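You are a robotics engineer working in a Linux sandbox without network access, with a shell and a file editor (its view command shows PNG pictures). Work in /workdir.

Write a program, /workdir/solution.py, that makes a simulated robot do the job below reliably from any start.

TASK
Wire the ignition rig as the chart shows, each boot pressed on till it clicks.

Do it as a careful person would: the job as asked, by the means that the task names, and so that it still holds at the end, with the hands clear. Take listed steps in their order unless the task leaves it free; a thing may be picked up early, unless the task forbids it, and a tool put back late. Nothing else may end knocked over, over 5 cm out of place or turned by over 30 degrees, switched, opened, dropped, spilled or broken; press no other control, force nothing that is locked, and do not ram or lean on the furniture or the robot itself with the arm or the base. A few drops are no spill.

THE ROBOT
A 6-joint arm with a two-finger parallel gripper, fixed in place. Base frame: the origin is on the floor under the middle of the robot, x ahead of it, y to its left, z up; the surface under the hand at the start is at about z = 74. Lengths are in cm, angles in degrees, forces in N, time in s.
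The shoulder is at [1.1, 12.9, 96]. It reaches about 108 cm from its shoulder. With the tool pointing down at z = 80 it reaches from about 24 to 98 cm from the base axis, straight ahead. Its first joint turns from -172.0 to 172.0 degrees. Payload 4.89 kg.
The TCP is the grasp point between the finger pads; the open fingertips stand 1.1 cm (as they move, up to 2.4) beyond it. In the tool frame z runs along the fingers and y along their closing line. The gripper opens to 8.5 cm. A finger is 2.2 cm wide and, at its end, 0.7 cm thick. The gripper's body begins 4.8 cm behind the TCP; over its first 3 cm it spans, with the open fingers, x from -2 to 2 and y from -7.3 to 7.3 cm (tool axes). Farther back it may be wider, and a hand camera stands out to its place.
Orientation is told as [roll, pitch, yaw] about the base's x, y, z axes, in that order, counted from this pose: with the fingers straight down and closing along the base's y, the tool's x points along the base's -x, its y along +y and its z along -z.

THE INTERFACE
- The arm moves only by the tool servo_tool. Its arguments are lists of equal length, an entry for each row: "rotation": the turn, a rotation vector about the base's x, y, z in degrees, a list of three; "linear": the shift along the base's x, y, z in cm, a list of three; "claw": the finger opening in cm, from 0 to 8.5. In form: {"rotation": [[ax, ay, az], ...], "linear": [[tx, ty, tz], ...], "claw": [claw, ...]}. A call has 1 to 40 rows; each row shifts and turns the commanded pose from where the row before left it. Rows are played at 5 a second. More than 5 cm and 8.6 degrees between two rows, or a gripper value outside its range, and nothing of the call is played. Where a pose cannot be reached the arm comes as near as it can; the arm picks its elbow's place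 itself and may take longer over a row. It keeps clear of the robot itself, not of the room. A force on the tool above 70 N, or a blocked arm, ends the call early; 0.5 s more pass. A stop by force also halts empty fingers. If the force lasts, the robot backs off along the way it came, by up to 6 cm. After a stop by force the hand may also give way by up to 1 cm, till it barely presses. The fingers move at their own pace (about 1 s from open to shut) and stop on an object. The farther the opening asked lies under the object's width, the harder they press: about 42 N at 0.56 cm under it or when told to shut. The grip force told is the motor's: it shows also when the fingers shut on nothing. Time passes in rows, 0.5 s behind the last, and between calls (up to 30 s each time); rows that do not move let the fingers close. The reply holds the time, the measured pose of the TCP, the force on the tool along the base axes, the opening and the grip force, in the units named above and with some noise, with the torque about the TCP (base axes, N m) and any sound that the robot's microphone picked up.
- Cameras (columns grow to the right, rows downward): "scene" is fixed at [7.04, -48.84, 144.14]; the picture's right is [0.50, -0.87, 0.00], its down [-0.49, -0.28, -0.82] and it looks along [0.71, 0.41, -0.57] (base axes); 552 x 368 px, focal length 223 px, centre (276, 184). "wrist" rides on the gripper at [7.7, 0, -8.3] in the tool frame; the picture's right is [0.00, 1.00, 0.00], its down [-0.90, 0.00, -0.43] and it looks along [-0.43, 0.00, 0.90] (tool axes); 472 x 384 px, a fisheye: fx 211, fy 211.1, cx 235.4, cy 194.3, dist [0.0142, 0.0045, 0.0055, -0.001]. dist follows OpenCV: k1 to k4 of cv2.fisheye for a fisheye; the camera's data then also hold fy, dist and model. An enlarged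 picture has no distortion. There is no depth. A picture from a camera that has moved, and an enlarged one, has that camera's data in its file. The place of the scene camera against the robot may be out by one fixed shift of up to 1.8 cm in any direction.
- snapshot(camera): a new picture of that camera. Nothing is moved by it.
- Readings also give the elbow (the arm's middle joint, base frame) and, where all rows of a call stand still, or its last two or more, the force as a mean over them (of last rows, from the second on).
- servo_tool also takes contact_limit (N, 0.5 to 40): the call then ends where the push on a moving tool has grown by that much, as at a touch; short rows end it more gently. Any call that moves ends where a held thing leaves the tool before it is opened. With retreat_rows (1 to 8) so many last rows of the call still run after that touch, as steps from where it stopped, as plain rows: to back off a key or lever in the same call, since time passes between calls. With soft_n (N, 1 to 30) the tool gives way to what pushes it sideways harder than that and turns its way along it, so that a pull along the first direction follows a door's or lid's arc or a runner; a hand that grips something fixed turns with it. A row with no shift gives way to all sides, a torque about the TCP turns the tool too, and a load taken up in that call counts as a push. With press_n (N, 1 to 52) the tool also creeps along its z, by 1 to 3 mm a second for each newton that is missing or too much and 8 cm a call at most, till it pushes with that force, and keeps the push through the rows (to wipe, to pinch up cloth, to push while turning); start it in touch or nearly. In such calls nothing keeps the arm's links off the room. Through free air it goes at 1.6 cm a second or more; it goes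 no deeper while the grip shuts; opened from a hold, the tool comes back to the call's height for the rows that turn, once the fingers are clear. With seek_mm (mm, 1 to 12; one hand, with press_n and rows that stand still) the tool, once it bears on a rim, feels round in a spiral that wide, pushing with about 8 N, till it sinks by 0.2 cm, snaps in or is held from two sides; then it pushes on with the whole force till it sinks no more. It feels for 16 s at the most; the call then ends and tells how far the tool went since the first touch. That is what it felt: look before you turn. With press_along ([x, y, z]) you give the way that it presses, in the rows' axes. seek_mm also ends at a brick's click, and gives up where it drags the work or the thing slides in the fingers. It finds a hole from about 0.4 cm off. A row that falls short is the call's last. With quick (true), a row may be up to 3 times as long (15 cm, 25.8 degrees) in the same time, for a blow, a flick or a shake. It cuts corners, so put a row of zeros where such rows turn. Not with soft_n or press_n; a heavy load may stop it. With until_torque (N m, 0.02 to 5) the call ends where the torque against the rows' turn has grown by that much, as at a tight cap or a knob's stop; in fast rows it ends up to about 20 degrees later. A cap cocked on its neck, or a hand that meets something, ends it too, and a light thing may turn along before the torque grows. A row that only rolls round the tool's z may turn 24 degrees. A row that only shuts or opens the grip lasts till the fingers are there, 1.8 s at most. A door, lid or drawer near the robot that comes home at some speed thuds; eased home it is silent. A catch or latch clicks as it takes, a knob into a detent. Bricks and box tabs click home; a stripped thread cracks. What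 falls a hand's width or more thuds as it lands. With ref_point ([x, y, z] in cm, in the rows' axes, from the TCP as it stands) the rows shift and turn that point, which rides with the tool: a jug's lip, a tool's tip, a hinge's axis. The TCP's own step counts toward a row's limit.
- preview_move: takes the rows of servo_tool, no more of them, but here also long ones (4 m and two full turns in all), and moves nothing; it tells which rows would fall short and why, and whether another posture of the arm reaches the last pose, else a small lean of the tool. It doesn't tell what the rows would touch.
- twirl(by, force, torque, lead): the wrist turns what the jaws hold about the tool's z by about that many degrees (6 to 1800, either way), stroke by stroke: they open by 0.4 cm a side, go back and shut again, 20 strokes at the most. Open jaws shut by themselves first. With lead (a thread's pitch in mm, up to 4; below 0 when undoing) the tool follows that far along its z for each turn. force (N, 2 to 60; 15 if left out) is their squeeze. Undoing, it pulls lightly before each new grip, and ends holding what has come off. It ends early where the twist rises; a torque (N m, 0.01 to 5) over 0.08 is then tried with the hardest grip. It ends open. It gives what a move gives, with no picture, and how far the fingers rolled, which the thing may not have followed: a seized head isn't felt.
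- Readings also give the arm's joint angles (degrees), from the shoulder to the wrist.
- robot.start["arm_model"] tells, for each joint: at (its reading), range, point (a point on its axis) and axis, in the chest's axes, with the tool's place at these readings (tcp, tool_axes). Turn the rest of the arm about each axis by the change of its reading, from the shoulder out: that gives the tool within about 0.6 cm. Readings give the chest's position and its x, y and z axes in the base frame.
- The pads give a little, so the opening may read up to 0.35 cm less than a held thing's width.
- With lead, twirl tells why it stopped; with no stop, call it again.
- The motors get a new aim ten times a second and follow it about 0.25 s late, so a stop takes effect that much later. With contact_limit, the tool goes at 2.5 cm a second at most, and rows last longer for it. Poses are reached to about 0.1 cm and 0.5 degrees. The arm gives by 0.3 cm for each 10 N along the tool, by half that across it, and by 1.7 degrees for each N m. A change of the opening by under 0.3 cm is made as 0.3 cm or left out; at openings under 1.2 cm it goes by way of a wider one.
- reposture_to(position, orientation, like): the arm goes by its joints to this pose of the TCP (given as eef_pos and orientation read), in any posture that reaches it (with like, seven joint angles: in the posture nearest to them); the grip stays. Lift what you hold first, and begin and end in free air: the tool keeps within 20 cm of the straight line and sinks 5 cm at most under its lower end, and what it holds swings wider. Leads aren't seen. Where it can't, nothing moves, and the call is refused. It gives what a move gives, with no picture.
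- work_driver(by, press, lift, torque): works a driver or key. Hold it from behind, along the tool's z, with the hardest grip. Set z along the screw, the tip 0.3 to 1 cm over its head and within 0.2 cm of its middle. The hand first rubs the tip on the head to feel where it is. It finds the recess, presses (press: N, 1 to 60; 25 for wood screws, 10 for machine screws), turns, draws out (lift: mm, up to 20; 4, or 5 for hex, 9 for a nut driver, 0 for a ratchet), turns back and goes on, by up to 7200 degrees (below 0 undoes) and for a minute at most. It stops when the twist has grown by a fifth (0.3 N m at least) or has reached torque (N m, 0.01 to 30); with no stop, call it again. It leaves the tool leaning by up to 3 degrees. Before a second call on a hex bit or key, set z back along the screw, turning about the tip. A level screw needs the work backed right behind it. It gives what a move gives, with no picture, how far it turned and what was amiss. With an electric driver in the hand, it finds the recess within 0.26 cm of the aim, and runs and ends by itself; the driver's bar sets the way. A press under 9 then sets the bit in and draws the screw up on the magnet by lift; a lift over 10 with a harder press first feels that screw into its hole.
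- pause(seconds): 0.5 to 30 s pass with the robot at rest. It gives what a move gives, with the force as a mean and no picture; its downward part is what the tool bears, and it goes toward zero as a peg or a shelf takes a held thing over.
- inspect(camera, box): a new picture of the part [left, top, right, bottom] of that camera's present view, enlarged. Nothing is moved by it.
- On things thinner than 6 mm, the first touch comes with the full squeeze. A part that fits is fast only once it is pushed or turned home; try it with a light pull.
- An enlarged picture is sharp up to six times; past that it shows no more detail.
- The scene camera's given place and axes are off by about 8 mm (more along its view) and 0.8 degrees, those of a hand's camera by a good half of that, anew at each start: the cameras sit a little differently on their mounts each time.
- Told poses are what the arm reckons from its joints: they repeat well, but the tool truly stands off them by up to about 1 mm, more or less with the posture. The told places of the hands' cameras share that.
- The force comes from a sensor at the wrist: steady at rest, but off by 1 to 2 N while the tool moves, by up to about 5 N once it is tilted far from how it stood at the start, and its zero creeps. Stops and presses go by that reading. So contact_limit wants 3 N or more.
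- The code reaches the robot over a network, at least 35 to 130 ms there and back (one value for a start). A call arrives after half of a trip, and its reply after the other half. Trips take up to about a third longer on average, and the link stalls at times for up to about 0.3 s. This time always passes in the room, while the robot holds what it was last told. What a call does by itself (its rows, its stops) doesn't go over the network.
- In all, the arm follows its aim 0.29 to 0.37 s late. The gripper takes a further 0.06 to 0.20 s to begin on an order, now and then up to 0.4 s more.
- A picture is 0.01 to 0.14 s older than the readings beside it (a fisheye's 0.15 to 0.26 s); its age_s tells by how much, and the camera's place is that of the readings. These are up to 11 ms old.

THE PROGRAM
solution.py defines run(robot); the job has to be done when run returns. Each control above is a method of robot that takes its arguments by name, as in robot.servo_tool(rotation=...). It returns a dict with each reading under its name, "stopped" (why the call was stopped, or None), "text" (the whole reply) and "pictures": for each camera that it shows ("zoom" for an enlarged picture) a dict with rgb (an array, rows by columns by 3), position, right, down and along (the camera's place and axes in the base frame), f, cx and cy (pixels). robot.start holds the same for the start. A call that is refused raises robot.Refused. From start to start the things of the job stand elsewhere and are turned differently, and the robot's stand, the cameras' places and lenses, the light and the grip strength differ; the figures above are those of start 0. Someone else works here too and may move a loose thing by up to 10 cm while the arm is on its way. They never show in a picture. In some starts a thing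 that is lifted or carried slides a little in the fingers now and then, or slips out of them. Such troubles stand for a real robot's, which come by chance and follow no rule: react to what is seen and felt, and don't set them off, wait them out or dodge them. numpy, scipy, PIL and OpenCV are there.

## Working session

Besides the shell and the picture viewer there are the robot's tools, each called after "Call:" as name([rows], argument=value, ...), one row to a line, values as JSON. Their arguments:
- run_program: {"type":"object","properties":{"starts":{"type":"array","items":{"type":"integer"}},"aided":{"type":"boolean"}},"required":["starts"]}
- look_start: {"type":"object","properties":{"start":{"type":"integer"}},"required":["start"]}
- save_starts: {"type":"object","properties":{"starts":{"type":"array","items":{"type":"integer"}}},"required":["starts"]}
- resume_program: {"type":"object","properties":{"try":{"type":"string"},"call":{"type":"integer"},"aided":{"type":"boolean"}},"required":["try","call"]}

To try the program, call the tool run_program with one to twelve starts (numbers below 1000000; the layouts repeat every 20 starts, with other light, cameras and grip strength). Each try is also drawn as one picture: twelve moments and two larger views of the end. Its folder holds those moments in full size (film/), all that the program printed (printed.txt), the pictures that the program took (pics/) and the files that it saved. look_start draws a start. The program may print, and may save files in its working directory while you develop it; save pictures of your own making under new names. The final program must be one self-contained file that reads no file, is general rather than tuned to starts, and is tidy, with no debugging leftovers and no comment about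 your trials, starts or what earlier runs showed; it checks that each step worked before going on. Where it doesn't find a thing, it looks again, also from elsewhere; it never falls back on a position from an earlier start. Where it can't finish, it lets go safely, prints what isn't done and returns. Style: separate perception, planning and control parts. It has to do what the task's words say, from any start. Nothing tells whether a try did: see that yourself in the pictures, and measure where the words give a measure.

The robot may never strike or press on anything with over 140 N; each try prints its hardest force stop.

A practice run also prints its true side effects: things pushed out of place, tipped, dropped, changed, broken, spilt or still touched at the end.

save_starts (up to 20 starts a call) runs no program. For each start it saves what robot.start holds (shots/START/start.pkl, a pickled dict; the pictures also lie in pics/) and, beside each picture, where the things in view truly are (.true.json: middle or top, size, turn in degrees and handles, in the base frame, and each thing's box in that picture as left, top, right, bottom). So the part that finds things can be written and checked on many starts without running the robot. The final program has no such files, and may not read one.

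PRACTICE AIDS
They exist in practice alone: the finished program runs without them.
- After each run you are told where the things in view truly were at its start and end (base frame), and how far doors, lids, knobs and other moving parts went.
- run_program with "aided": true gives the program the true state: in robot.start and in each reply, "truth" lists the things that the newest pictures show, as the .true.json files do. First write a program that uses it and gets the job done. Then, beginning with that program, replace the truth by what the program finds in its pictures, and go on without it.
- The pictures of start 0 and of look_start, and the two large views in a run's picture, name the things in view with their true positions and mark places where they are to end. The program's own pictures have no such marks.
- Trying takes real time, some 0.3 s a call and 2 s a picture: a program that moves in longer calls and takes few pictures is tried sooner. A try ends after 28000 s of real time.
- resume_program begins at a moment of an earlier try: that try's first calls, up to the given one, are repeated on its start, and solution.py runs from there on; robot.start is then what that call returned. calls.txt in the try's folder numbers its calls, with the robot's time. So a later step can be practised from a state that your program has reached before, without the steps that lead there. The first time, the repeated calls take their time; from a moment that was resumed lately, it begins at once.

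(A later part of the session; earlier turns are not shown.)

```bash
cd /workdir && ls && wc -l src/*.py && cat src/c_planning.py
```

```text
an1.png
an1.py
an2.py
an3.py
an4.py
an5.py
an6.py
ba0.py
ba1.py
build.sh
core.py
dev_fault.py
dev_log.py
dev_metro.py
dev_peek.py
dev_prev.py
dev_resume.py
dev_seek.py
dev_show.py
dev_spread.py
dev_tmp.py
devbuild.sh
dv.py
e0.npy
ed.py
ev.py
faultbuild.sh
final_v1.py
final_v2.py
final_v3.py
ih.py
ih2.py
ih3.py
lg.sh
lib0.py
log.txt
m1.png
m2.png
mkresume.py
mont.py
o1.txt
o2.txt
ord_far.json
ord_far.txt
order.py
ortho.py
ov.py
pics
poses.py
runs
s3a.txt
s3b.txt
scan.py
shots
sim1.py
sim2.py
sim3.py
sim4.py
sim5.py
sim6.py
sim7.py
sim8.py
solution.py
src
src_v1
start0
t1.py
t10.py
t11.py
t12.py
t13.py
t14.py
t15.py
t16.py
t17.py
t18.py
t18_new.py
t19.py
t2.py
t20.py
t21.py
t22.py
t23.py
t24.py
t25.py
t26.py
t27.py
t28.py
t3.py
t30.py
t31.py
t4.py
t5.py
t6.py
t7.py
t8.py
t9.py
tn.py
tr.py
v
z1.py
z2.py
   286 src/a_geometry.py
   667 src/b_perception.py
   689 src/c_planning.py
   114 src/d_control.py
   395 src/e_job.py
  2151 total


# =============================================================================
# Planning
# =============================================================================

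TRAVEL_HEIGHT = 29.5
CARRY_HEIGHT = 33.0
NEAREST_X = 32.0
PAD_HALF_WIDTH = 1.1
CABLE_MARGIN = 1.0
WRAP_LIMIT = 125.0
HOVER = 2.0
NO_LOAD = np.zeros((0, 4))


# ---- The robot --------------------------------------------------------------

class Arm:
    """Kinematics of the six-joint arm, elbow up, from the robot's own description."""

    MAST = np.array([-7.5, -16.5])

    def __init__(self, start):
        model = start["arm_model"]
        chest = Pose(np.array(start["chest position"]), np.array(start["chest axes"]).T)
        points, axes = chest.to_world(model["point"]), unit(model["axis"]) @ chest.axes.T
        side = axes[1]
        self.base = points[0]
        self.upper = np.linalg.norm(np.cross(points[3] - points[1], side))
        self.fore = np.linalg.norm(np.cross(points[4] - points[3], side))
        self.offset = (points[5] - self.base) @ side
        self.link = abs((points[6] - points[5]) @ axes[5])
        self.hand = (chest.to_world(model["tcp"]) - points[5]) @ axes[6]
        self.limits = np.delete(model["range"], 2, axis=0) + [[3, -3], [3, -3], [12, -6], [5, -5], [5, -5], [5, -5]]
        self.limits[4] = [15, 165]

    def solve(self, poses):
        """Joint angles, spheres around the links, and the play (under 0 or NaN where a pose is out of reach).

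        The play is what is left to a joint's end, in degrees, or to the robot's own body, in steps of 4 mm.
        """
        at, axes = stacked(poses)
        tool_x, tool_z = axes[..., 0], axes[..., 2]
        wrist = at - self.hand * tool_z
        x, y, _ = (wrist - self.base).T
        with np.errstate(invalid="ignore"):
            pan = np.arctan2(y, x) - np.arcsin(self.offset / np.hypot(x, y))
            out = np.column_stack([np.cos(pan), np.sin(pan), 0 * pan])
            side = np.cross(UP, out)
            link = unit(np.cross(tool_z, side))
            knuckle = wrist - self.link * link
            reach, rise = np.sum((knuckle - self.base) * out, axis=1), knuckle[:, 2] - self.base[2]
            bend = np.arccos((reach ** 2 + rise ** 2 - self.upper ** 2 - self.fore ** 2) / (2 * self.upper * self.fore))
            lean = np.arctan2(reach, rise) - np.arctan2(self.fore * np.sin(bend), self.upper + self.fore * np.cos(bend))
            pitch = lean + bend + np.arctan2(link[:, 2], np.sum(link * out, axis=1))
            swing = np.arccos(np.sum(tool_z * side, axis=1))
            roll = np.arctan2(np.sum(tool_x * np.cross(link, tool_z), axis=1), -np.sum(tool_x * link, axis=1))
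        joints = np.degrees(np.column_stack([pan, lean, bend, pitch, swing, roll]))
        elbow = self.base + self.upper * (out * np.sin(lean)[:, None] + UP * np.cos(lean)[:, None])
        forearm = knuckle - self.offset * side
        centres = [wrist - 1.5 * tool_z, wrist + 4 * tool_z, (wrist + knuckle) / 2, knuckle - 1.5 * link,
                   (knuckle + forearm) / 2, forearm, 0.8 * forearm + 0.2 * elbow, 0.6 * forearm + 0.4 * elbow]
        upper_arm = self.base + self.offset * side, elbow + self.offset * side
        gaps = [segment_distance(self.MAST, elbow[:, :2], forearm[:, :2]) - 9.5,
                segment_distance(self.MAST, *(end[:, :2] for end in upper_arm)) - 17.5,
                segment_distance(at - 6 * tool_z, *upper_arm) - 18,
                *(segment_distance(at + axes @ [0, y, -7], elbow, forearm) - 11.4 for y in (-4.5, 4.5)),
                *(segment_distance(point, self.base, self.base - 30 * UP) - 17.5 for point in (at, forearm))]
        plays = np.column_stack([joints - self.limits[:, 0], self.limits[:, 1] - joints, np.transpose(gaps) / 0.4])
        return joints, spheres_at(np.stack(centres, axis=1), 6.0), plays.min(axis=1)

    def reaches(self, pose):
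        return self.solve([pose])[2][0] > 0


def stacked(poses):
    return np.reshape([pose.at for pose in poses], (-1, 3)), np.reshape([pose.axes for pose in poses], (-1, 3, 3))


def spheres_at(centres, radius):
    """Spheres as rows (x, y, z, radius)."""
    return np.concatenate([centres, np.broadcast_to(radius, np.shape(centres)[:-1])[..., None]], axis=-1)


def fingertip_reach(opening):
    """How far the fingertips stand beyond the TCP."""
    return np.sqrt(5.715 ** 2 - (opening / 2 - 0.49) ** 2) - 3.29


def hand_spheres(opening):
    """Spheres in the tool frame that fill the gripper and its camera."""
    half, tip = opening / 2, fingertip_reach(opening)
    finger = [(x, half + 0.38, tip - back, 0.38) for x in (-0.72, 0, 0.72) for back in (0.38, 1.1, 1.8, 2.6, 3.4)]
    finger += [(x, half + y, tip, 0.0) for x in (-PAD_HALF_WIDTH, PAD_HALF_WIDTH) for y in (0, 0.75)]
    finger += [(0, half + 0.75, tip - 1.5, 0.6), (0, half + 0.9, tip - 2.6, 0.8)]
    finger += [(x, y, z, 1.0) for x in (-0.5, 0.5) for y, z in (
        (half + 1.0, tip - 4.0), (half + 2.4, tip - 5.0), (half / 2 + 4.2, tip - 7.0), (5.7, -7.0), (4.5, -8.0))]
    finger += [(x, y, z, 0.8) for x in (-1.2, 1.2) for y, z in ((half + 0.8, tip - 5.6), (half / 2 + 1.1, -5.2))]
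    finger += [(0, 2.2, -8.0, 2.3)]
    body = [(0, 0, -11.6, 4.0), (0, 0, -14.5, 4.1), (0, 0, -17.5, 4.4)]
    camera = [(8.2, 0, -9.9, 2.5), (6.0, 0, -11.5, 0.9), (4.6, 0, -12.2, 0.9)]
    box = [(-4.8, y, z, 0.6) for y in (-1.6, -0.55, 0.55, 1.6) for z in (-9.1, -10.5, -11.9)]
    return np.vstack([finger, np.array(finger) * [1, -1, 1, 1], body, camera, box])


def boot_spheres(boot):
    shape = boot.shape
    along = np.linspace(shape.shoulder, shape.length - 0.6 * shape.radius, 4)
    return spheres_at(boot.tip + along[:, None] * boot.axis, shape.radius)


# ---- How leads behave -------------------------------------------------------

def arch(a, b):
    """Points on the bow that a lead makes between two upright boots' tips."""
    share = np.linspace(0, 1, 60)[:, None]
    inward = 0.15 * (b - a) * [1, 1, 0]
    for lift in np.arange(20.0, 4.0, -0.5):
        points = ((1 - share) ** 3 * a + 3 * (1 - share) ** 2 * share * (a + lift * UP + inward)
                  + 3 * (1 - share) * share ** 2 * (b + lift * UP - inward) + share ** 3 * b)
        if length_of(points) < CABLE_LENGTH:
            break
    return resampled(points, 0.4)


def hanging_end(upright, outward):
    """The cable and the free boot of a lead that stands on one boot and bends over to one side."""
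    bend = np.array([(0, 0), (0.1, 3), (0.7, 6), (1.5, 8), (2.8, 10), (4, 11.1), (5.2, 11.3), (6.5, 10.5),
                     (7.3, 9), (6.9, 6), (6.1, 3), (5.3, 0.5), (4.4, -3.4)])
    cable = resampled(upright.tip + bend @ [outward, -upright.axis], 0.4)
    axis = unit(upright.axis - 0.17 * outward)
    return cable, Boot(upright.partner_shape, upright.colour, cable[-1], axis, support=1.0)


def burden(lead, boot, leads):
    """A cost for lifting a lead at one end from under its own other leg, or from under other leads."""
    def covers(upper, lower):
        upper, lower = (uniform_filter1d(cable, 7, axis=0, mode="nearest") for cable in (upper, lower))
        offsets = upper[:, None] - lower
        return np.any((np.linalg.norm(offsets[..., :2], axis=-1) < 0.3) & (offsets[..., 2] > 0.15))

    return (sum(8 * covers(lead.leg(other), lead.leg(boot)) for other in lead.boots if other is not boot)
            + sum(3 * covers(other.cable, lead.cable) for other in leads if other is not lead))


# ---- Ways -------------------------------------------------------------------

@dataclass(frozen=True, eq=False)
class Scene:
    """What the hand has to keep clear of.  Cables give way, all else is hard.

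    `failed` are the poses of grips that came to nothing; no grip may cost more than `limit`.
    Looks are turned by `swerve`, so that a second try does not see and go the same way as the first.
    """
    arm: Arm
    rig: Rig
    boots: tuple
    cables: np.ndarray
    failed: tuple = ()
    limit: float = 10.0
    swerve: float = 0.0

    @cached_property
    def cable_tree(self):
        return cKDTree(self.cables)

    def plus(self, boots=(), cables=()):
        return replace(self, boots=(*self.boots, *boots), cables=np.concatenate([self.cables, *cables]))

    def without(self, boot):
        """The scene less this boot and the first of its cable."""
        own = segment_distance(self.cables, boot.mouth, boot.tip - 3.5 * boot.axis) < 0.9
        return replace(self, boots=tuple(b for b in self.boots if b is not boot), cables=self.cables[~own])

    def without_cable(self, stretch):
        return replace(self, cables=self.cables[cKDTree(stretch).query(self.cables)[0] > 0.6])

    def room(self, spheres):
        """Gap between each sphere and the hard things."""
        centres = spheres[..., :3]
        gaps = [centres[..., 2] - self.rig.table + 0.15, self.rig.distance(centres)]
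        return reduce(np.minimum, gaps + [boot.distance(centres) for boot in self.boots]) - spheres[..., 3]

    def push(self, spheres):
        """A cost for each set of spheres: 0 if well clear of the cables, 1 at a touch, then steeply more."""
        apart = self.cable_tree.query(spheres[..., :3], distance_upper_bound=7.5)[0] - spheres[..., 3] - CABLE_RADIUS
        return np.maximum(0, 1 - apart.min(axis=-1) / CABLE_MARGIN) ** 2

    def rate(self, poses, opening, load=NO_LOAD, slack=0.0):
        """For each tool pose: the least gap (-inf if out of reach), and the push on cables."""
        _, links, play = self.arm.solve(poses)
        fine = play > -slack
        local = np.vstack([hand_spheres(opening), load])
        at, axes = (part[fine] for part in stacked(poses))
        centres = local[:, :3] @ axes.transpose(0, 2, 1) + at[:, None]
        spheres = np.concatenate([spheres_at(centres, local[:, 3]), links[fine]], axis=1)
        gaps, pushes = np.full(len(poses), -np.inf), np.zeros(len(poses))
        gaps[fine], pushes[fine] = self.room(spheres).min(axis=1), self.push(spheres)
        return gaps, pushes

    def toll(self, poses, opening, load=NO_LOAD, floor=0.2):
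        """The cost of going through poses; infinite if the arm cannot, or a gap is under `floor`."""
        gaps, pushes = self.rate(poses, opening, load, slack=2.5)
        smooth = np.all(np.abs(np.diff(self.arm.solve(poses)[0], axis=0)) < 40)
        if not smooth or gaps.min() < floor:
            return np.inf
        return np.sum(pushes + 3 * np.maximum(0, 0.6 - gaps) ** 2) + 0.02 * len(poses)


def heading_of(axes):
    """The heading of a tool, taken from its closing line."""
    return wrapped(bearing_of(axes[..., 1]) - 90)


def between(start, goal, long_way=False, step=2.5):
    """Poses on a straight line to the goal, turning about the upright one way or the other."""
    first, last = heading_of(start.axes), heading_of(goal.axes)
    sweep = wrapped(last - first)
    if long_way:
        sweep -= np.copysign(360, sweep)
    lean = turn(-UP * first) @ start.axes
    change = turn_of(turn(-UP * last) @ goal.axes @ lean.T)
    count = int(max(np.linalg.norm(goal.at - start.at) / step, (abs(sweep) + np.linalg.norm(change)) / 8)) + 1
    return [Pose(start.at + share * (goal.at - start.at),
                 turn(UP * (first + share * sweep)) @ turn(share * change) @ lean)
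            for share in np.arange(1, count + 1) / count]


def through(corners, step=2.5):
    """Poses on the straight lines from each corner to the next."""
    return [pose for a, b in zip(corners, corners[1:]) for pose in between(a, b, step=step)]


def raised(arm, pose, height):
    """The pose lifted to a height, and drawn in or pushed out as far as the arm needs."""
    lifted = pose.shifted(UP * max(0.0, height - pose.at[2]))
    inward = unit((arm.base - pose.at) * [1, 1, 0])
    options = (lifted.shifted(inward * shift) for shift in (0, 3, 6, -3, 10, -6, 15, -10, 20, -15))
    return next((option for option in options if arm.reaches(option)), lifted)


@dataclass(frozen=True, eq=False)
class Way:
    """Poses to go through, and what that costs."""
    poses: list
    cost: float


def cheapest(options):
    """The option with the least cost; None if there is none with a finite cost."""
    return min((option for option in options if option and np.isfinite(option.cost)),
               key=lambda option: option.cost, default=None)


def climbs(scene, pose, height, opening, load=NO_LOAD, floor=0.2):
    """Ways from a pose up to a height above the table: straight, or first back or aside."""
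    rear, side = -unit(pose.axes[:, 2] * [1, 1, 0]), pose.axes[:, 1]
    shifts = [-back * pose.axes[:, 2] for back in (4, 8, 13)]
    shifts += [4 * rear + UP, 8 * rear + 2 * UP, 3 * side + 4 * rear + 5 * UP, -3 * side + 4 * rear + 5 * UP]
    for corners in [[pose]] + [[pose, pose.shifted(shift)] for shift in shifts]:
        poses = [pose] + through(corners + [raised(scene.arm, corners[-1], scene.rig.table + height)], 2.0)
        yield Way(poses, scene.toll(poses, opening, load, floor))


def crossing_way(scene, start, goal, opening, load=NO_LOAD):
    """A way between two poses high above the table: straight, bowed, or wholly farther out from the base."""
    inward = unit((scene.arm.base - (start.at + goal.at) / 2) * [1, 1, 0])
    for (bow, shift), long_way in product(((0, 0), (8, 0), (-8, 0), (16, 0), (0, -10), (0, -20)), (False, True)):
        poses = [start] + between(start, goal, long_way, 3.5)
        bends = shift + bow * np.sin(np.linspace(0, np.pi, len(poses)))
        poses = [pose.shifted(inward * bend) for pose, bend in zip(poses, bends)]
        poses = through([start, *poses, goal] if shift else poses, 4.0)
        cost = scene.toll([start] + poses, opening, load)
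        if np.isfinite(cost):
            return Way(poses, 0.3 * cost)
    return None


def route(scene, start, goal, height, opening, load=NO_LOAD):
    """The way from a pose high above the table, across at about that height and down; None if there is none."""
    down, floor = None, min(0.2, scene.rate([goal], opening, load)[0].clip(-0.5)[0] - 0.1)
< truncated lines 393-523 >
...sed on."""
    proud = 0.4 if boot.shape is SHORT else 0.8
    _, top = across(boot.axis)
    top = top if top[2] >= 0 else -top
    if abs(boot.axis[2]) > 0.6:
        choices = product(range(0, 360, 10), (30, 37, 44, 50), ((1.05, 0), (0.85, 0.8)))
    else:
        choices = product((0, -15, 15), (26, 31, 36, 42), ((0.72, 0), (0.55, 0.7)))
    poses, costs = [], []
    for roll, slant, (depth, cost) in choices:
        poses.append(grip_pose(boot, turn(boot.axis * roll) @ top, slant, depth, proud))
        costs.append(cost + 0.04 * abs(slant - 35) + 2 * abs(poses[-1].axes[2, 1]))
    return rank_grips(scene.without(boot), boot, 2 * boot.shape.radius, poses, costs)


def lifting_grips(scene, boot, leg):
    """Grips on a boot or on its leg of the cable, good only for putting the lead elsewhere."""
    def grips_at(others, point, axis, width, toll, ways):
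        poses, costs = [], []
        leans = [(0, 0)] + list(product(range(0, 360, 20), (18, 36, 54)))
        for (heading, tilt), way, (short, cost) in product(leans, ways, ((0, 0), (0.2, 0.6), (0.4, 1.2), (0.55, 1.8))):
            tool_z = tool_axes(heading, tilt)[:, 2]
            tool_y = way * unit(np.cross(tool_z, axis))
            if abs(tool_z @ axis) < 0.9:
                at = point - (fingertip_reach(width) - 0.6 + short) * tool_z
                poses.append(Pose(at, np.column_stack([np.cross(tool_y, tool_z), tool_y, tool_z])))
                costs.append(toll + cost + 0.02 * tilt + 2 * abs(tool_y[2]) + (way < 0))
        return rank_grips(others, boot, width, poses, costs)

    def on_cable(n):
        point, axis = leg[n - 2:n + 3].mean(axis=0), unit(leg[n - 4] - leg[n + 4])
        reach = length_of(leg[:n + 1])
        return (replace(grip, in_line=replace(boot, tip=point + reach * axis, axis=axis)) for grip in
                grips_at(scene.without_cable(leg[:n + 8]), point, axis, 2 * CABLE_RADIUS, 1 + 0.1 * reach, (1,)))

    on_boot = grips_at(scene.without(boot), boot.middle + 0.4 * boot.axis, boot.axis, 2 * boot.shape.radius, 0, (1, -1))
    return merge(on_boot, *map(on_cable, range(6, len(leg) - 4, 6)), key=lambda grip: grip.cost)


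def best_grip(scene, start, grips, afterwards=lambda grip: 0.0):
    """The best of the grips, with the way to it; those that have failed count against their like."""
    best, limit = None, scene.limit
    for grip in grips:
        if grip.cost > limit:
            break
        cost = grip.cost + afterwards(grip)
        cost += 3 * sum(np.linalg.norm(grip.pose.backed(10).at - pose.backed(10).at) < 2.5 for pose in scene.failed)
        way = cost < limit and route(scene, start, grip.pose.backed(5), TRAVEL_HEIGHT, grip.opening)
        if way and cost + way.cost < limit:
            limit = cost + way.cost
            best = replace(grip, cost=limit, approach=way.poses)
    return best


def plan_laying(scene, start, held, side, taken):
    """The way to above a bare place for a lead, and the steps that lay it there, easy to pick up for pressing.

    The steps sweep away from the other boot, which is on the tool's `side` and lands first;
    that spreads the two.  `taken` are the points of the table on which other leads lie.
    """
    rig, skyward = scene.rig, np.cross(held.axis, [0, 1, 0]) * -np.sign(held.axis[0])
    level = np.array([held.axis, np.cross(skyward, held.axis), skyward])
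    aside, fingers = np.copysign(1, side * level[1, 1]), hand_spheres(3.0)
    height = max(held.shape.radius + 0.3, 0.3 - np.min((fingers[:, :3] - held.tip) @ skyward - fingers[:, 3]))
    others = cKDTree(np.vstack([taken[:, :2], [[-999, 0]]]))
    options = []
    for x, y, heading in product(range(-24, 13, 6), range(-39, 46, 6), range(-120, 121, 30)):
        place = Pose(rig.frame.to_world([x, y, 0]), turn(UP * heading))
        area = place.to_world(grid(np.arange(-14.0, 7, 4), aside * np.arange(-4.0, 13, 4), held.shape.radius))
        gap = min(others.query(area[..., :2])[0].min() - 3, rig.distance(area).min())
        if gap > 2 and area[..., 0].min() > max(NEAREST_X, rig.frame.at[0] + rig.TABLE_FRONT):
            crosses = rig.distance(np.linspace(start.at, place.at, 20) * [1, 1, 0] + UP * (rig.table + 5)).min() < 1
            options.append((0.05 * np.linalg.norm(place.at - start.at) + 0.4 * max(0, 8 - gap) + 2 * crosses, place))
    for _, place in sorted(options, key=lambda option: option[0]):
        goal = Pose(place.to_world(height * UP - level @ held.tip), place.axes @ level)
        steps = [goal.shifted(place.axes @ step) for step in ([0, 8 * aside, 6], [0, 6 * aside, 1.2], [0, 0, 0])]
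        lying = [replace(held, tip=held.shape.radius * UP, axis=bearing(swing)).to_world(place)
                 for swing in (-25, 0, 25)]
        later = [grip_pose(boot, UP, 31, 0.5, 0.8).backed(back) for boot in lying for back in (1, 8)]
        way = scene.rate(later + steps, 3.0)[0].min() > 0.3 and route(scene, start, steps[0], TRAVEL_HEIGHT, 3.0)
        if way:
            return way.poses, through(steps, 1.0)
    raise Setback("there is no room to lay a lead down")


# ---- Pressing on ------------------------------------------------------------

def seat_pose(held, terminal, heading):
    """Tool pose at which the boot in the hand sits home on a terminal."""
    level = tool_axes(heading, 0)
    axes = aligning(level @ held.axis, -UP) @ level
    return Pose(terminal.seat - axes @ held.mouth, axes)


def seats(scene, held, terminal, step=15):
    """Poses all round for pressing the held boot onto a terminal, and their costs (infinite if blocked)."""
    poses = [seat_pose(held, terminal, scene.rig.yaw + heading) for heading in range(-180, 180, step)]
    hovers = [pose.shifted(UP * (terminal.depth + HOVER)) for pose in poses]
    width = 2 * held.shape.radius
    rated = [scene.rate(hovers, width)]
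    rated += [scene.rate([pose.backed(back) for pose in poses], width + 0.9) for back in (0, 3, 6)]
    gaps, pushes = np.min([r[0] for r in rated], axis=0), np.sum([r[1] for r in rated], axis=0)
    clear = [gap > 0.15 and sees(scene, hover, held.to_world(hover)) for gap, hover in zip(gaps, hovers)]
    return poses, np.where(clear, pushes + 2 * np.clip(0.7 - gaps, 0, 1), np.inf)


def second_seats(scene, held, anchor, terminal, natural):
    """As `seats`, for a lead's free end; the cable is best left on the side of the hand that is `natural`."""
    bow = arch(anchor, terminal.seated_boot(held.colour).tip)[:-9]
    poses, costs = seats(scene.plus(cables=[bow]), held, terminal)
    sides = np.array([cable_side(pose, terminal.top, anchor) for pose in poses])
    costs += ((sides - natural) / 120) ** 2 + 0.02 * np.maximum(0, np.abs(sides) - 80)
    return poses, np.where(np.abs(sides) < WRAP_LIMIT - 10, costs, np.inf)


def second_grip(scene, start, lead, terminal):
    """The best grip on a lead's free end, for pressing it onto a terminal; None if there is none."""
    anchor, boot = lead.boots

    def side(grip):
        return cable_side(grip.pose, boot.tip, anchor.tip)

    def seating(grip):
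        _, costs = second_seats(scene, grip.held, anchor.tip, terminal, side(grip))
        return costs.min() + 0.02 * max(0, abs(side(grip)) - 90)

    with_lead = scene.plus([boot], [lead.cable])
    grips = (grip for grip in pressing_grips(with_lead, boot) if abs(side(grip)) < WRAP_LIMIT - 10)
    return best_grip(with_lead, start, islice(grips, 60), seating)


def plan_swing(scene, start, lead, terminal):
    """A grip on a lead's fast boot, and poses that turn it on its post till the free end is easy to take.

    Both are None if no such turn helps.
    """
    anchor, boot = lead.boots
    bare, with_lead = scene.without(anchor), scene.plus([boot], [lead.cable])

    def swing(angle):
        return Pose(anchor.tip - turn(UP * angle) @ anchor.tip, turn(UP * angle))

    def steps(angle):
        return [swing(part) for part in np.linspace(0, angle, abs(angle) // 5 + 1)]

    @cache
    def gain(angle):
        spheres = np.vstack([boot_spheres(boot), spheres_at(lead.cable[8::3], CABLE_RADIUS)])
        swept = np.array([spheres_at(step.to_world(spheres[:, :3]), spheres[:, 3]) for step in steps(angle)])
        swung = Lead((anchor, boot.to_world(swing(angle))), swing(angle).to_world(lead.cable))
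        grip = bare.room(swept).min() > -0.6 and second_grip(scene, start, swung, terminal)
        return grip.cost + 0.2 * bare.push(swept).sum() if grip else np.inf

    def stroke(grip):
        ways = [Way([], np.inf)]
        for angle in range(-90, 91, 15):
            if angle and gain(angle) < scene.limit:
                poses = [Pose(step.to_world(grip.pose.at), step.axes @ grip.pose.axes) for step in steps(angle)]
                ways.append(Way(poses, gain(angle) + 0.3 * bare.toll(poses + [poses[-1].backed(5)], grip.width + 0.9)))
        return min(ways, key=lambda way: way.cost)

    grip = best_grip(with_lead, start, pressing_grips(with_lead, anchor), lambda grip: stroke(grip).cost)
    return grip, grip and stroke(grip).poses


def wiring_order(scene, wires):
    """The wires in the order that leaves the most room for the hand at each terminal."""
    def usual_hold(terminal, colour):
        boot = Boot(terminal.shape, colour, np.zeros(3), bearing(0))
        return boot.to_local(grip_pose(boot, UP, 35, 0.8, 0.5))

    @cache
    def tightness(wire, earlier):
        room = scene
        for other in earlier:
            boots = [end.seated_boot(other.colour) for end in other.ends]
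            room = room.plus(boots, [arch(*(boot.tip for boot in boots))])
        first, second = wire.ends
        rated = (seats(room, usual_hold(first, wire.colour), first),
                 second_seats(room, usual_hold(second, wire.colour), first.seated_boot(wire.colour).tip, second, 0))
        return sum(1 / (0.01 + np.sum(1 / (1 + costs))) for _, costs in rated)

    return min(permutations(wires),
               key=lambda order: sum(tightness(wire, frozenset(order[:n])) for n, wire in enumerate(order)))


def plan_first_end(scene, start, held, side, terminal, other):
    """The way to above a terminal, such that the free end will hang where it is easy to take on.

    The lead bends over to the tool's +y or -y, as the sign of `side` tells.
    """
    cable, partner = hanging_end(held, np.array([0, np.copysign(1, side), 0]))
    load = np.vstack([boot_spheres(held), boot_spheres(partner), spheres_at(cable[8::3], CABLE_RADIUS)])
    fitted = terminal.seated_boot(held.colour)
    poses, costs = seats(scene, held, terminal)
    later = np.full(len(poses), scene.limit + 2)
    for n in np.flatnonzero(costs < costs.min() + 8):
        hanging = partner.to_world(poses[n])
        close = replace(hanging, tip=hanging.tip + 0.15 * (fitted.tip - hanging.tip) * [1, 1, -0.5])
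        grips = [second_grip(scene.plus([fitted]), start, Lead((fitted, boot), poses[n].to_world(cable)), other)
                 for boot in (hanging, close)]
        astray = wrapped(bearing_of(hanging.tip - fitted.tip) - bearing_of(other.top - fitted.tip))
        later[n] = np.mean([grip.cost if grip else later[n] for grip in grips])
        costs[n] += (astray / 100) ** 2 + 2 * np.clip(0.5 - scene.room(boot_spheres(hanging)).min(), 0, 2)
    costs += 0.6 * later + 0.2 * (np.roll(later, 1) + np.roll(later, -1))
    ways = []
    for n in np.argsort(costs)[:8]:
        if np.isfinite(costs[n]):
            above = poses[n].shifted(UP * (terminal.depth + HOVER))
            way = route(scene, start, above, CARRY_HEIGHT, 2 * held.shape.radius, load)
            ways.append(way and replace(way, cost=way.cost + costs[n]))
    if not cheapest(ways):
        raise Setback(f"the {terminal.name} cannot be got at")
    return cheapest(ways)


def plan_second_end(scene, start, held, anchor, terminal):
    """The way to above a terminal with a lead's free end, between the cables and not winding its own round the hand.

    It is the cheapest path through a lattice of places and headings for the upright boot.
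    """
    width, load, tip = 2 * held.shape.radius, boot_spheres(held), start.to_world(held.tip)
    poses, costs = second_seats(scene, held, anchor, terminal, cable_side(start, tip, anchor))
    goal = terminal.seated_boot(held.colour).tip + UP * (terminal.depth + HOVER)
    pitch, middle = np.array([2.0, 2.0, 2.5]), np.array([13, 13, 0])
    tips = goal + (np.moveaxis(np.indices((27, 27, 7)), 0, -1) - middle) * pitch

    def level(point):
        return np.linalg.norm((tips - point)[..., :2], axis=-1)

    def pose_at(node):
        axes = poses[node[3]].axes
        return Pose(tips[tuple(node[:3])] - axes @ held.tip, axes)

    near = (level(tip) + level(goal) < level(tip)[tuple(middle)] + 12) & (level(anchor) > 3)
    near &= np.linalg.norm(tips - anchor, axis=-1) < CABLE_LENGTH - 9
    near[[0, -1]] = near[:, [0, -1]] = near[:, :, -1] = False
    sides = np.abs(np.stack([cable_side(pose, tips, anchor) for pose in poses], axis=-1))
    nodes = np.argwhere(near[..., None] & (sides < WRAP_LIMIT))
    gaps, pushes = scene.rate([pose_at(node) for node in nodes], width, load)
    tolls = np.full(sides.shape, np.inf)
    tolls[tuple(nodes.T)] = np.where(gaps > 0.5, pushes + np.maximum(0, 1.5 - gaps) ** 2, np.inf)
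    tolls += 0.005 * np.maximum(0, sides - 80)
    ends = np.full(sides.shape, np.inf)
    ends[tuple(middle)] = costs
    totals, descend = cheapest_paths(tolls, ends, 0.03 * np.r_[pitch, 3.0])

    entries = np.argwhere(np.isfinite(totals))
    offsets = (np.linalg.norm(tips[tuple(entries[:, :3].T)] - tip - 3 * UP, axis=1)
               + 0.1 * np.abs(wrapped(heading_of(stacked(poses)[1][entries[:, 3]]) - heading_of(start.axes))))
    ways = []
    for node in entries[np.argsort(offsets)[:40]]:
        lift = through([start, start.shifted(UP), pose_at(node)], 1.0)
        rest = through([pose_at(step) for step in descend(node)], 1.0)
        if np.isfinite(scene.toll(lift[-1:] + rest, width, load, 0.1)):
            ways.append(Way(lift + rest, 0.5 * scene.toll(lift, width, floor=-0.3) + totals[tuple(node)]))
    if not cheapest(ways):
        raise Setback(f"the {terminal.name} cannot be got at")
    return cheapest(ways)


def cheapest_paths(tolls, ends, pitch):
    """The cost from each node of a wrapped lattice to the best end, and a function that lists that path."""
    moves = np.moveaxis(np.indices((3,) * tolls.ndim), 0, -1) - 1
    lengths = np.linalg.norm(moves * pitch, axis=-1)
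    totals, before = ends, None
    while not np.array_equal(totals, before):
        totals, before = np.minimum(totals, grey_erosion(totals, structure=-lengths, mode="wrap") + tolls), totals

    def descend(node):
        path = [node]
        while totals[tuple(path[-1])] < ends[tuple(path[-1])]:
            around = (path[-1] + moves[lengths > 0]) % tolls.shape
            path.append(around[np.argmin(totals[tuple(around.T)] + lengths[lengths > 0])])
        return path

    return totals, descend
```

```bash
cd /workdir && cat src/e_job.py
```

```text
# =============================================================================
# The job
# =============================================================================

class Job:
    """The steps of the job, and what is known of the scene."""

    TRIES_PER_WIRE = 7
    GUARD = 12

    def __init__(self, robot):
        self.hand, self.arm = Hand(robot), Arm(robot.start)
        self.rig = None
        self.wires = ()
        self.seated = set()      # terminals with a boot clicked on
        self.fitted = {}         # for each wire with a seated end: its lead, a seated boot first
        self.patches = []        # (colour, points) of the leads on the table
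        self.lead_place = None   # where the loose lead that is next was last
        self.way_in = []         # the poses by which the hand came to a lead
        self.trail = []          # the poses since the fingers shut on that lead
        self.failed = []         # grips that were tried since the last click
        self.tries = 0           # earlier tries at the wire in hand

    # ---- Getting about ------------------------------------------------------

    def scene(self, skip=None):
        """The rig with the leads that are fitted to it, but for that of one wire."""
        leads = [lead for wire, lead in self.fitted.items() if wire is not skip]
        return Scene(self.arm, self.rig, tuple(boot for lead in leads for boot in lead.boots),
                     np.concatenate([np.zeros((0, 3))] + [lead.cable for lead in leads]),
                     tuple(self.failed), limit=10.0 + 3 * self.tries, swerve=(0, 15, -15, 30, -30)[self.tries % 5])

    def go(self, poses, guard=GUARD):
        """Follow poses, feeling for contact wherever the hand is as low as the fitted leads."""
        def careful(pose):
            return pose.at[2] < self.rig.table + TRAVEL_HEIGHT - 3 and self.rig.distance(pose.at - 20 * UP) < 12

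        if self.trail:
            self.trail += poses
        for slow, stretch in groupby(poses, careful):
            self.hand.follow(list(stretch), guard if slow else None)

    def retrace(self, poses):
        """Go back along poses to the first, as far as nothing holds the hand."""
        hand = self.hand
        here = np.argmin([np.linalg.norm(pose.backed(10).at - hand.pose.backed(10).at) for pose in poses])
        with suppress(Setback):
            self.go(poses[max(here - 1, 0)::-1], guard=18)

    def rise(self, height=TRAVEL_HEIGHT):
        """Go up to a height above the table; a way on which the hand is caught is given up for the next."""
        hand = self.hand
        if hand.pose.at[2] > self.rig.table + height - 0.5:
            return
        ways = sorted(climbs(self.scene(), hand.pose, height, hand.opening, floor=-5), key=lambda way: way.cost)
        for guard, way in product((self.GUARD, 28), ways[:4]):
            with suppress(Setback):
                return self.go(way.poses[1:], guard)
            self.retrace(way.poses)
        raise Stuck("the hand is caught")

    def travel(self, goal):
        """Go up, across and to a pose; if there is no way from where the hand is, it is first set upright."""
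        hand = self.hand
        self.rise()
        way = route(self.scene(), hand.pose, goal, TRAVEL_HEIGHT, hand.opening)
        if not way:
            upright = Pose(hand.pose.at, tool_axes(heading_of(hand.pose.axes), 0))
            hand.move(raised(self.arm, upright, self.rig.table + CARRY_HEIGHT + 3), guard=self.GUARD)
            way = route(self.scene(), hand.pose, goal, TRAVEL_HEIGHT, hand.opening)
        if not way:
            raise Setback("there is no clear way for the hand")
        self.go(way.poses)

    # ---- Looking ------------------------------------------------------------

    def look_from(self, poses, point, radius):
        views = []
        for pose in poses:
            self.travel(pose)
            views.append(self.hand.close_up(point, radius))
        if len(views) < 3:
            raise Setback("a place cannot be seen from enough sides")
        return views

    def find_rig(self):
        hand = self.hand
        height = TABLE_GUESS + 40
        for x, y in ((62, -8), (62, -28), (62, 12), (45, -8), (75, -8)):
            hand.move(hand.pose.shifted(UP * (height - hand.pose.at[2])), step=4)
            hand.move(Pose(np.array([x, y, height]), TOOL_DOWN), step=4)
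            self.rig = sight_rig(hand.overview())
            if self.rig is None:
                continue
            middle, poses = calibration_poses(self.rig)
            with suppress(Setback):
                views = self.look_from(filter(self.arm.reaches, poses), middle, 12.5)
                self.rig, hand.mount = calibrate([view.picture for view in views], self.rig)
                return
        raise Setback("the rig was not found")

    def read_chart(self):
        middle, terminals = self.rig.chart.to_world([0, 16, 0]), self.rig.terminals
        for heading, slant, distance in ((0, 55, 40), (15, 45, 36), (-15, 60, 46)):
            with suppress(Setback):
                self.travel(look_pose(middle, self.rig.yaw + heading, slant, distance, ahead=25))
            towers = read_chart(self.hand.close_up(middle, 17), self.rig)
            if towers:
                wires = [Wire("red", (terminals[plug], terminals[tower])) for plug, tower in towers.items()]
                wires.append(Wire("blue", (terminals["coil"], terminals["centre tower"])))
                self.wires = wiring_order(self.scene(), wires)
                return
        raise Setback("the chart could not be read")

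    def overlook(self, stations):
        """(colour, points) for the patches of cable on the table, as seen from above these stations."""
        places = self.rig.frame.to_world([(x, y, 0) for x, y in stations])
        patches = []
        for n, place in enumerate(places):
            self.travel(raised(self.arm, Pose(place, tool_axes(self.rig.yaw, 5)), self.rig.table + 38))
            for colour, patch in lead_patches(self.hand.overview(), self.rig):
                distances = np.linalg.norm(places - patch.mean(axis=0), axis=1)
                if distances[n] < distances.min() + 6:
                    patches.append((colour, patch))
        return patches

    def lead_places(self, colour):
        """(middle, radius) of the places where a loose lead may lie, the likeliest and plainest first."""
        if self.lead_place is not None:
            place, self.lead_place = self.lead_place, None
            yield place, 15
        for stations in (((-3, 35), (-3, -28)), ((16, 42), (16, -35), (-20, 3))):
            self.patches = self.overlook(stations)
            for patch in plainest_first(self.patches, colour):
                middle = (patch.min(axis=0) + patch.max(axis=0)) / 2
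                yield middle, np.linalg.norm(patch - middle, axis=1).max() + 5
        for y in (10, -4):
            yield self.rig.frame.to_world([5, y, 5]), 16

    def find_loose_leads(self, colour):
        """The leads round a loose one of this colour, and the scene with them in it."""
        for middle, radius in self.lead_places(colour):
            scene = self.scene()
            poses = look_poses(scene, middle, 30, 28, (0, 90, -90, 45, -45, 135, -135, 30, -30), 3)
            if len(poses) < 3:
                continue
            views = self.look_from(poses, middle, radius)
            leads = find_leads(views, middle, radius + 2, self.rig, list(self.fitted.values()))
            if any(lead.colour == colour for lead in leads):
                self.lead_place = middle
                top = self.rig.table + (15 if self.rig.distance(middle) < 4 else 7)
                cables = [cable_cloud(views, tint, self.rig.table - 0.3, top) for tint in ("red", "blue")]
                cables += [lead.cable for lead in leads if len(lead.boots) == 2]
                return leads, scene.plus([boot for lead in leads for boot in lead.boots], cables)
        raise Setback(f"no loose {colour} lead was found")

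    def find_free_end(self, wire):
        """Look at a lead that is fast by one end till its other boot is found; gives the lead."""
        anchor, found = self.fitted[wire].boots[0], []
        for radius, slant, headings in ((12, 55, (0, 50, -50, 90, -90, 25, -25, 125, -125)),
                                        (13, 40, (115, -115, 70, -70, 150, -150, 20, -20)),
                                        (19, 35, (0, 80, -80, 40, -40, 120, -120))):
            end = self.fitted[wire].cable[-1] - 1.5 * UP
            poses = look_poses(self.scene(skip=wire).plus([anchor]), end, slant, 28, headings, 3, rise=7)
            views = self.look_from(poses, end + 7 * UP, radius)
            boots = find_boots(views, end, radius + 2, self.rig, [wire.colour])
            lead = follow_lead(views, anchor, distinct(views, boots, (anchor, *self.scene(skip=wire).boots)))
            if len(lead.boots) == 2:
                found.append(lead)
                self.fitted[wire] = max(found, key=lambda lead: lead.boots[1].support)
                if lead.boots[1].support > 0.7:
                    break
            elif not found and self.rig.distance(lead.cable[-1]) < 12:
                self.fitted[wire] = lead
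        if not found:
            raise Setback(f"the free end of {wire} was not found")
        return self.fitted[wire]

    def inspect(self):
        """See which boots still sit home, and how the fitted leads run."""
        middle, poses = inspection_poses(self.scene())
        views = self.look_from(poses, middle, 17)
        for wire in list(self.fitted):
            home = {end: end.seated_boot(wire.colour) for end in wire.ends if end in self.seated}
            boots = [boot for end, boot in home.items() if sits_home(views, boot) or self.sits_on_a_close_look(boot)]
            self.seated -= {end for end, boot in home.items() if boot not in boots}
            if not boots:
                self.lead_place = self.fitted.pop(wire).cable.mean(axis=0)
                continue
            if len(boots) == 1:
                self.fitted[wire] = follow_lead(views, boots[0], [])
                continue
            cable, partner = trace_cable(views, boots[0], boots)
            self.fitted[wire] = Lead(tuple(boots), cable if partner else arch(boots[0].tip, boots[1].tip))

    def sits_on_a_close_look(self, seated):
        scene = self.scene()
        scene = replace(scene, boots=tuple(boot for boot in scene.boots if boot.distance(seated.middle) > 0))
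        poses = look_poses(scene, seated.middle, 55, 30, (20, -20, 60, -60, 100, -100, 135, -135), 4, rise=3)
        views = self.look_from(poses, seated.middle, 6)
        return any(sits_home(pair, seated) for pair in combinations(views, 2))

    # ---- Handling -----------------------------------------------------------

    def check_grip(self, width):
        if not width - 0.4 < self.hand.opening < width + 0.3:
            raise Setback("the lead is not in the fingers")

    def held_now(self, expected):
        """The boot as it sits in the fingers now, if it can be pressed on like that."""
        hand = self.hand
        view = hand.close_up(hand.pose.to_world(expected.middle), 3.2)
        self.check_grip(2 * expected.shape.radius)
        held = boot_in_hand(view, hand.pose, expected)
        plain = held.support > (0.28 if np.linalg.norm(held.tip - expected.tip) < 0.4 else 0.42)
        if not (plain and well_held(held)):
            raise Setback("the boot sits badly in the fingers")
        return held

    def take(self, grip):
        """Go to a boot, see that it is still there and grip it; gives it in the tool's frame."""
        hand, boot = self.hand, grip.boot
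        hand.set_opening(grip.opening)
        self.failed.append(grip.pose)
        self.way_in = [hand.pose, *grip.approach, *between(grip.approach[-1], grip.pose, step=1.2)]
        self.go(grip.approach)
        seen = fit_boot([hand.close_up(boot.middle, 4)], boot, leash=lambda fit: 0.3 * (fit.middle - boot.middle))
        if seen.support < 0.4 or np.linalg.norm(seen.middle - boot.middle) > 0.3:
            raise Setback("the boot has moved")
        hand.move(grip.pose, step=1.2, guard=self.GUARD)
        hand.settle(grip.pose)
        hand.set_opening(0)
        self.trail = [hand.pose]
        self.check_grip(grip.width)
        return replace(grip, pose=hand.pose).held

    def let_go(self):
        hand = self.hand
        hand.set_opening(max(hand.opening, 1.0) + 0.9)
        self.way_in, self.trail = [], []
        hand.move(hand.pose.backed(5), step=1.2, guard=18)

    def recover(self):
        """After a setback: take what is held back to where it was, let go and leave by the way the hand came."""
        hand, way_in, trail = self.hand, self.way_in, self.trail
        self.way_in, self.trail = [], []
        hand.rest()
        if trail and hand.opening > 0.15:
            self.retrace([pose.shifted(UP * 0.3) for pose in trail])
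        elif len(trail) > 1:
            self.lead_place = hand.pose.at * [1, 1, 0] + UP * self.rig.table
        if trail:
            hand.set_opening(max(hand.opening, 1.0) + 0.9)
        if any(np.linalg.norm(pose.at - hand.pose.at) < 2.5 for pose in way_in):
            self.retrace(way_in)

    def press_on(self, scene, held, terminal):
        """From above a terminal: press the boot on till it clicks and let go."""
        hand = self.hand
        heading = heading_of(hand.pose.axes)
        for force, rocking in ((32, 8), (40, -8), (46, 10)):
            held = self.held_now(held)
            seat = seat_pose(held, terminal, heading)
            if scene.rate([seat], hand.opening, slack=5)[0][0] < -0.4:
                raise Setback("the boot has slid too far in the fingers")
            above = seat.shifted(UP * (terminal.depth + 0.5))
            hand.move(above, step=1.0, guard=15)
            hand.settle(above)
            if hand.press(held, terminal, force, rocking):
                self.seated.add(terminal)
                self.failed = []
                return
            hand.move(hand.pose.shifted(UP * (terminal.depth + HOVER)), step=1.0)
        raise Setback(f"the boot did not click onto the {terminal.name}")

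    def lay_elsewhere(self, grip, side):
        """Lift a lead and lay it where it is easy to get at."""
        hand = self.hand
        held = self.take(grip)
        self.rise()
        taken = np.concatenate([np.zeros((0, 3))] + [patch for _, patch in self.patches])
        way, sweep = plan_laying(self.scene(), hand.pose, held, side, taken)
        self.go(way)
        hand.follow(sweep, self.GUARD)
        self.check_grip(grip.width)
        boot = held.to_world(hand.pose)
        self.lead_place = boot.tip - 4 * boot.axis + np.copysign(4, side) * hand.pose.axes[:, 1]
        self.let_go()

    def pick_up_lead(self, wire):
        """Take a loose lead for a wire by its first boot; gives that in the tool's frame, and the side of the other."""
        hand = self.hand

        def lifting(grip):
            return burden(own[grip.boot], grip.boot, leads)

        def side(grip):
            return grip.pose.to_local(own[grip.boot].cable)[:, 1].mean()

        for _ in range(3):
            leads, scene = self.find_loose_leads(wire.colour)
            own = {boot: lead for lead in leads if lead.colour == wire.colour for boot in lead.boots}
            grip = cheapest(best_grip(scene, hand.pose, pressing_grips(scene, boot), lifting)
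                            for boot in own if boot.shape is wire.ends[0].shape)
            if grip:
                return self.held_now(self.take(grip)), side(grip)
            grip = cheapest(best_grip(scene, hand.pose, lifting_grips(scene, boot, lead.leg(boot)), lifting)
                            for boot, lead in own.items())
            if not grip:
                break
            self.lay_elsewhere(grip, side(grip))
        raise Setback(f"a {wire.colour} lead cannot be got at")

    def pick_up_free_end(self, scene, wire, terminal):
        """Take the free boot of a wire's lead, if need be after swinging it round; gives it in the tool's frame."""
        hand = self.hand
        for swings_left in (2, 1, 0):
            lead = self.find_free_end(wire)
            grip = second_grip(scene, hand.pose, lead, terminal)
            easier = replace(scene, limit=grip.cost) if grip else scene
            if not swings_left or easier.limit <= 3:
                break
            turning, poses = plan_swing(easier, hand.pose, lead, terminal)
            if not turning:
                break
            self.take(turning)
            self.go(poses)
            swung = hand.pose.to_world(turning.pose.to_local(lead.cable))
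            self.fitted[wire] = Lead((lead.boots[0], lead.boots[1].to_local(turning.pose).to_world(hand.pose)), swung)
            self.let_go()
        if not grip:
            raise Setback(f"the free end of {wire} cannot be got at")
        return self.held_now(self.take(grip))

    def fit_first_end(self, wire):
        hand, (terminal, other) = self.hand, wire.ends
        held, side = self.pick_up_lead(wire)
        self.rise(CARRY_HEIGHT)
        self.travel(raised(self.arm, Pose(hand.pose.at, seat_pose(held, terminal, heading_of(hand.pose.axes)).axes), 0))
        self.go(plan_first_end(self.scene(), hand.pose, held, side, terminal, other).poses)
        self.press_on(self.scene(), held, terminal)
        boot = terminal.seated_boot(wire.colour)
        cable, partner = hanging_end(boot, np.sign(side) * hand.pose.axes[:, 1])
        self.fitted[wire], self.lead_place = Lead((boot, partner), cable), None
        self.let_go()

    def fit_second_end(self, wire):
        hand, terminal = self.hand, next(end for end in wire.ends if end not in self.seated)
        anchor, home = self.fitted[wire].boots[0], terminal.seated_boot(wire.colour)
        scene = self.scene(skip=wire).plus([anchor])
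        held = self.pick_up_free_end(scene, wire, terminal)
        self.go(plan_second_end(scene, hand.pose, held, anchor.tip, terminal).poses)
        self.press_on(scene, held, terminal)
        self.fitted[wire] = Lead((anchor, home), arch(anchor.tip, home.tip))
        self.let_go()

    # ---- The whole ----------------------------------------------------------

    def unfinished(self):
        return [wire for wire in self.wires if not self.seated.issuperset(wire.ends)]

    def wire_up(self):
        """Fit the leads in turn, and look the rig over after each; a boot that has come off is fitted again."""
        tries = Counter()
        while wire := next((wire for wire in self.unfinished() if tries[wire] < self.TRIES_PER_WIRE), None):
            self.tries = tries[wire]
            tries[wire] += 1
            try:
                if wire not in self.fitted:
                    self.fit_first_end(wire)
                self.fit_second_end(wire)
            except Setback as setback:
                print(f"Trying again: {setback}.")
                self.recover()
            if self.fitted:
                with suppress(Setback):
                    self.inspect()


def run(robot):
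    job = Job(robot)
    try:
        job.find_rig()
        job.read_chart()
        job.wire_up()
        job.rise()
    except (Setback, Stuck) as trouble:
        print(f"Stopped: {trouble}.")
        job.recover()
    if not job.wires:
        print("Not done: no lead is fitted.")
    for wire in job.unfinished():
        print(f"Not done: {wire}.")
```

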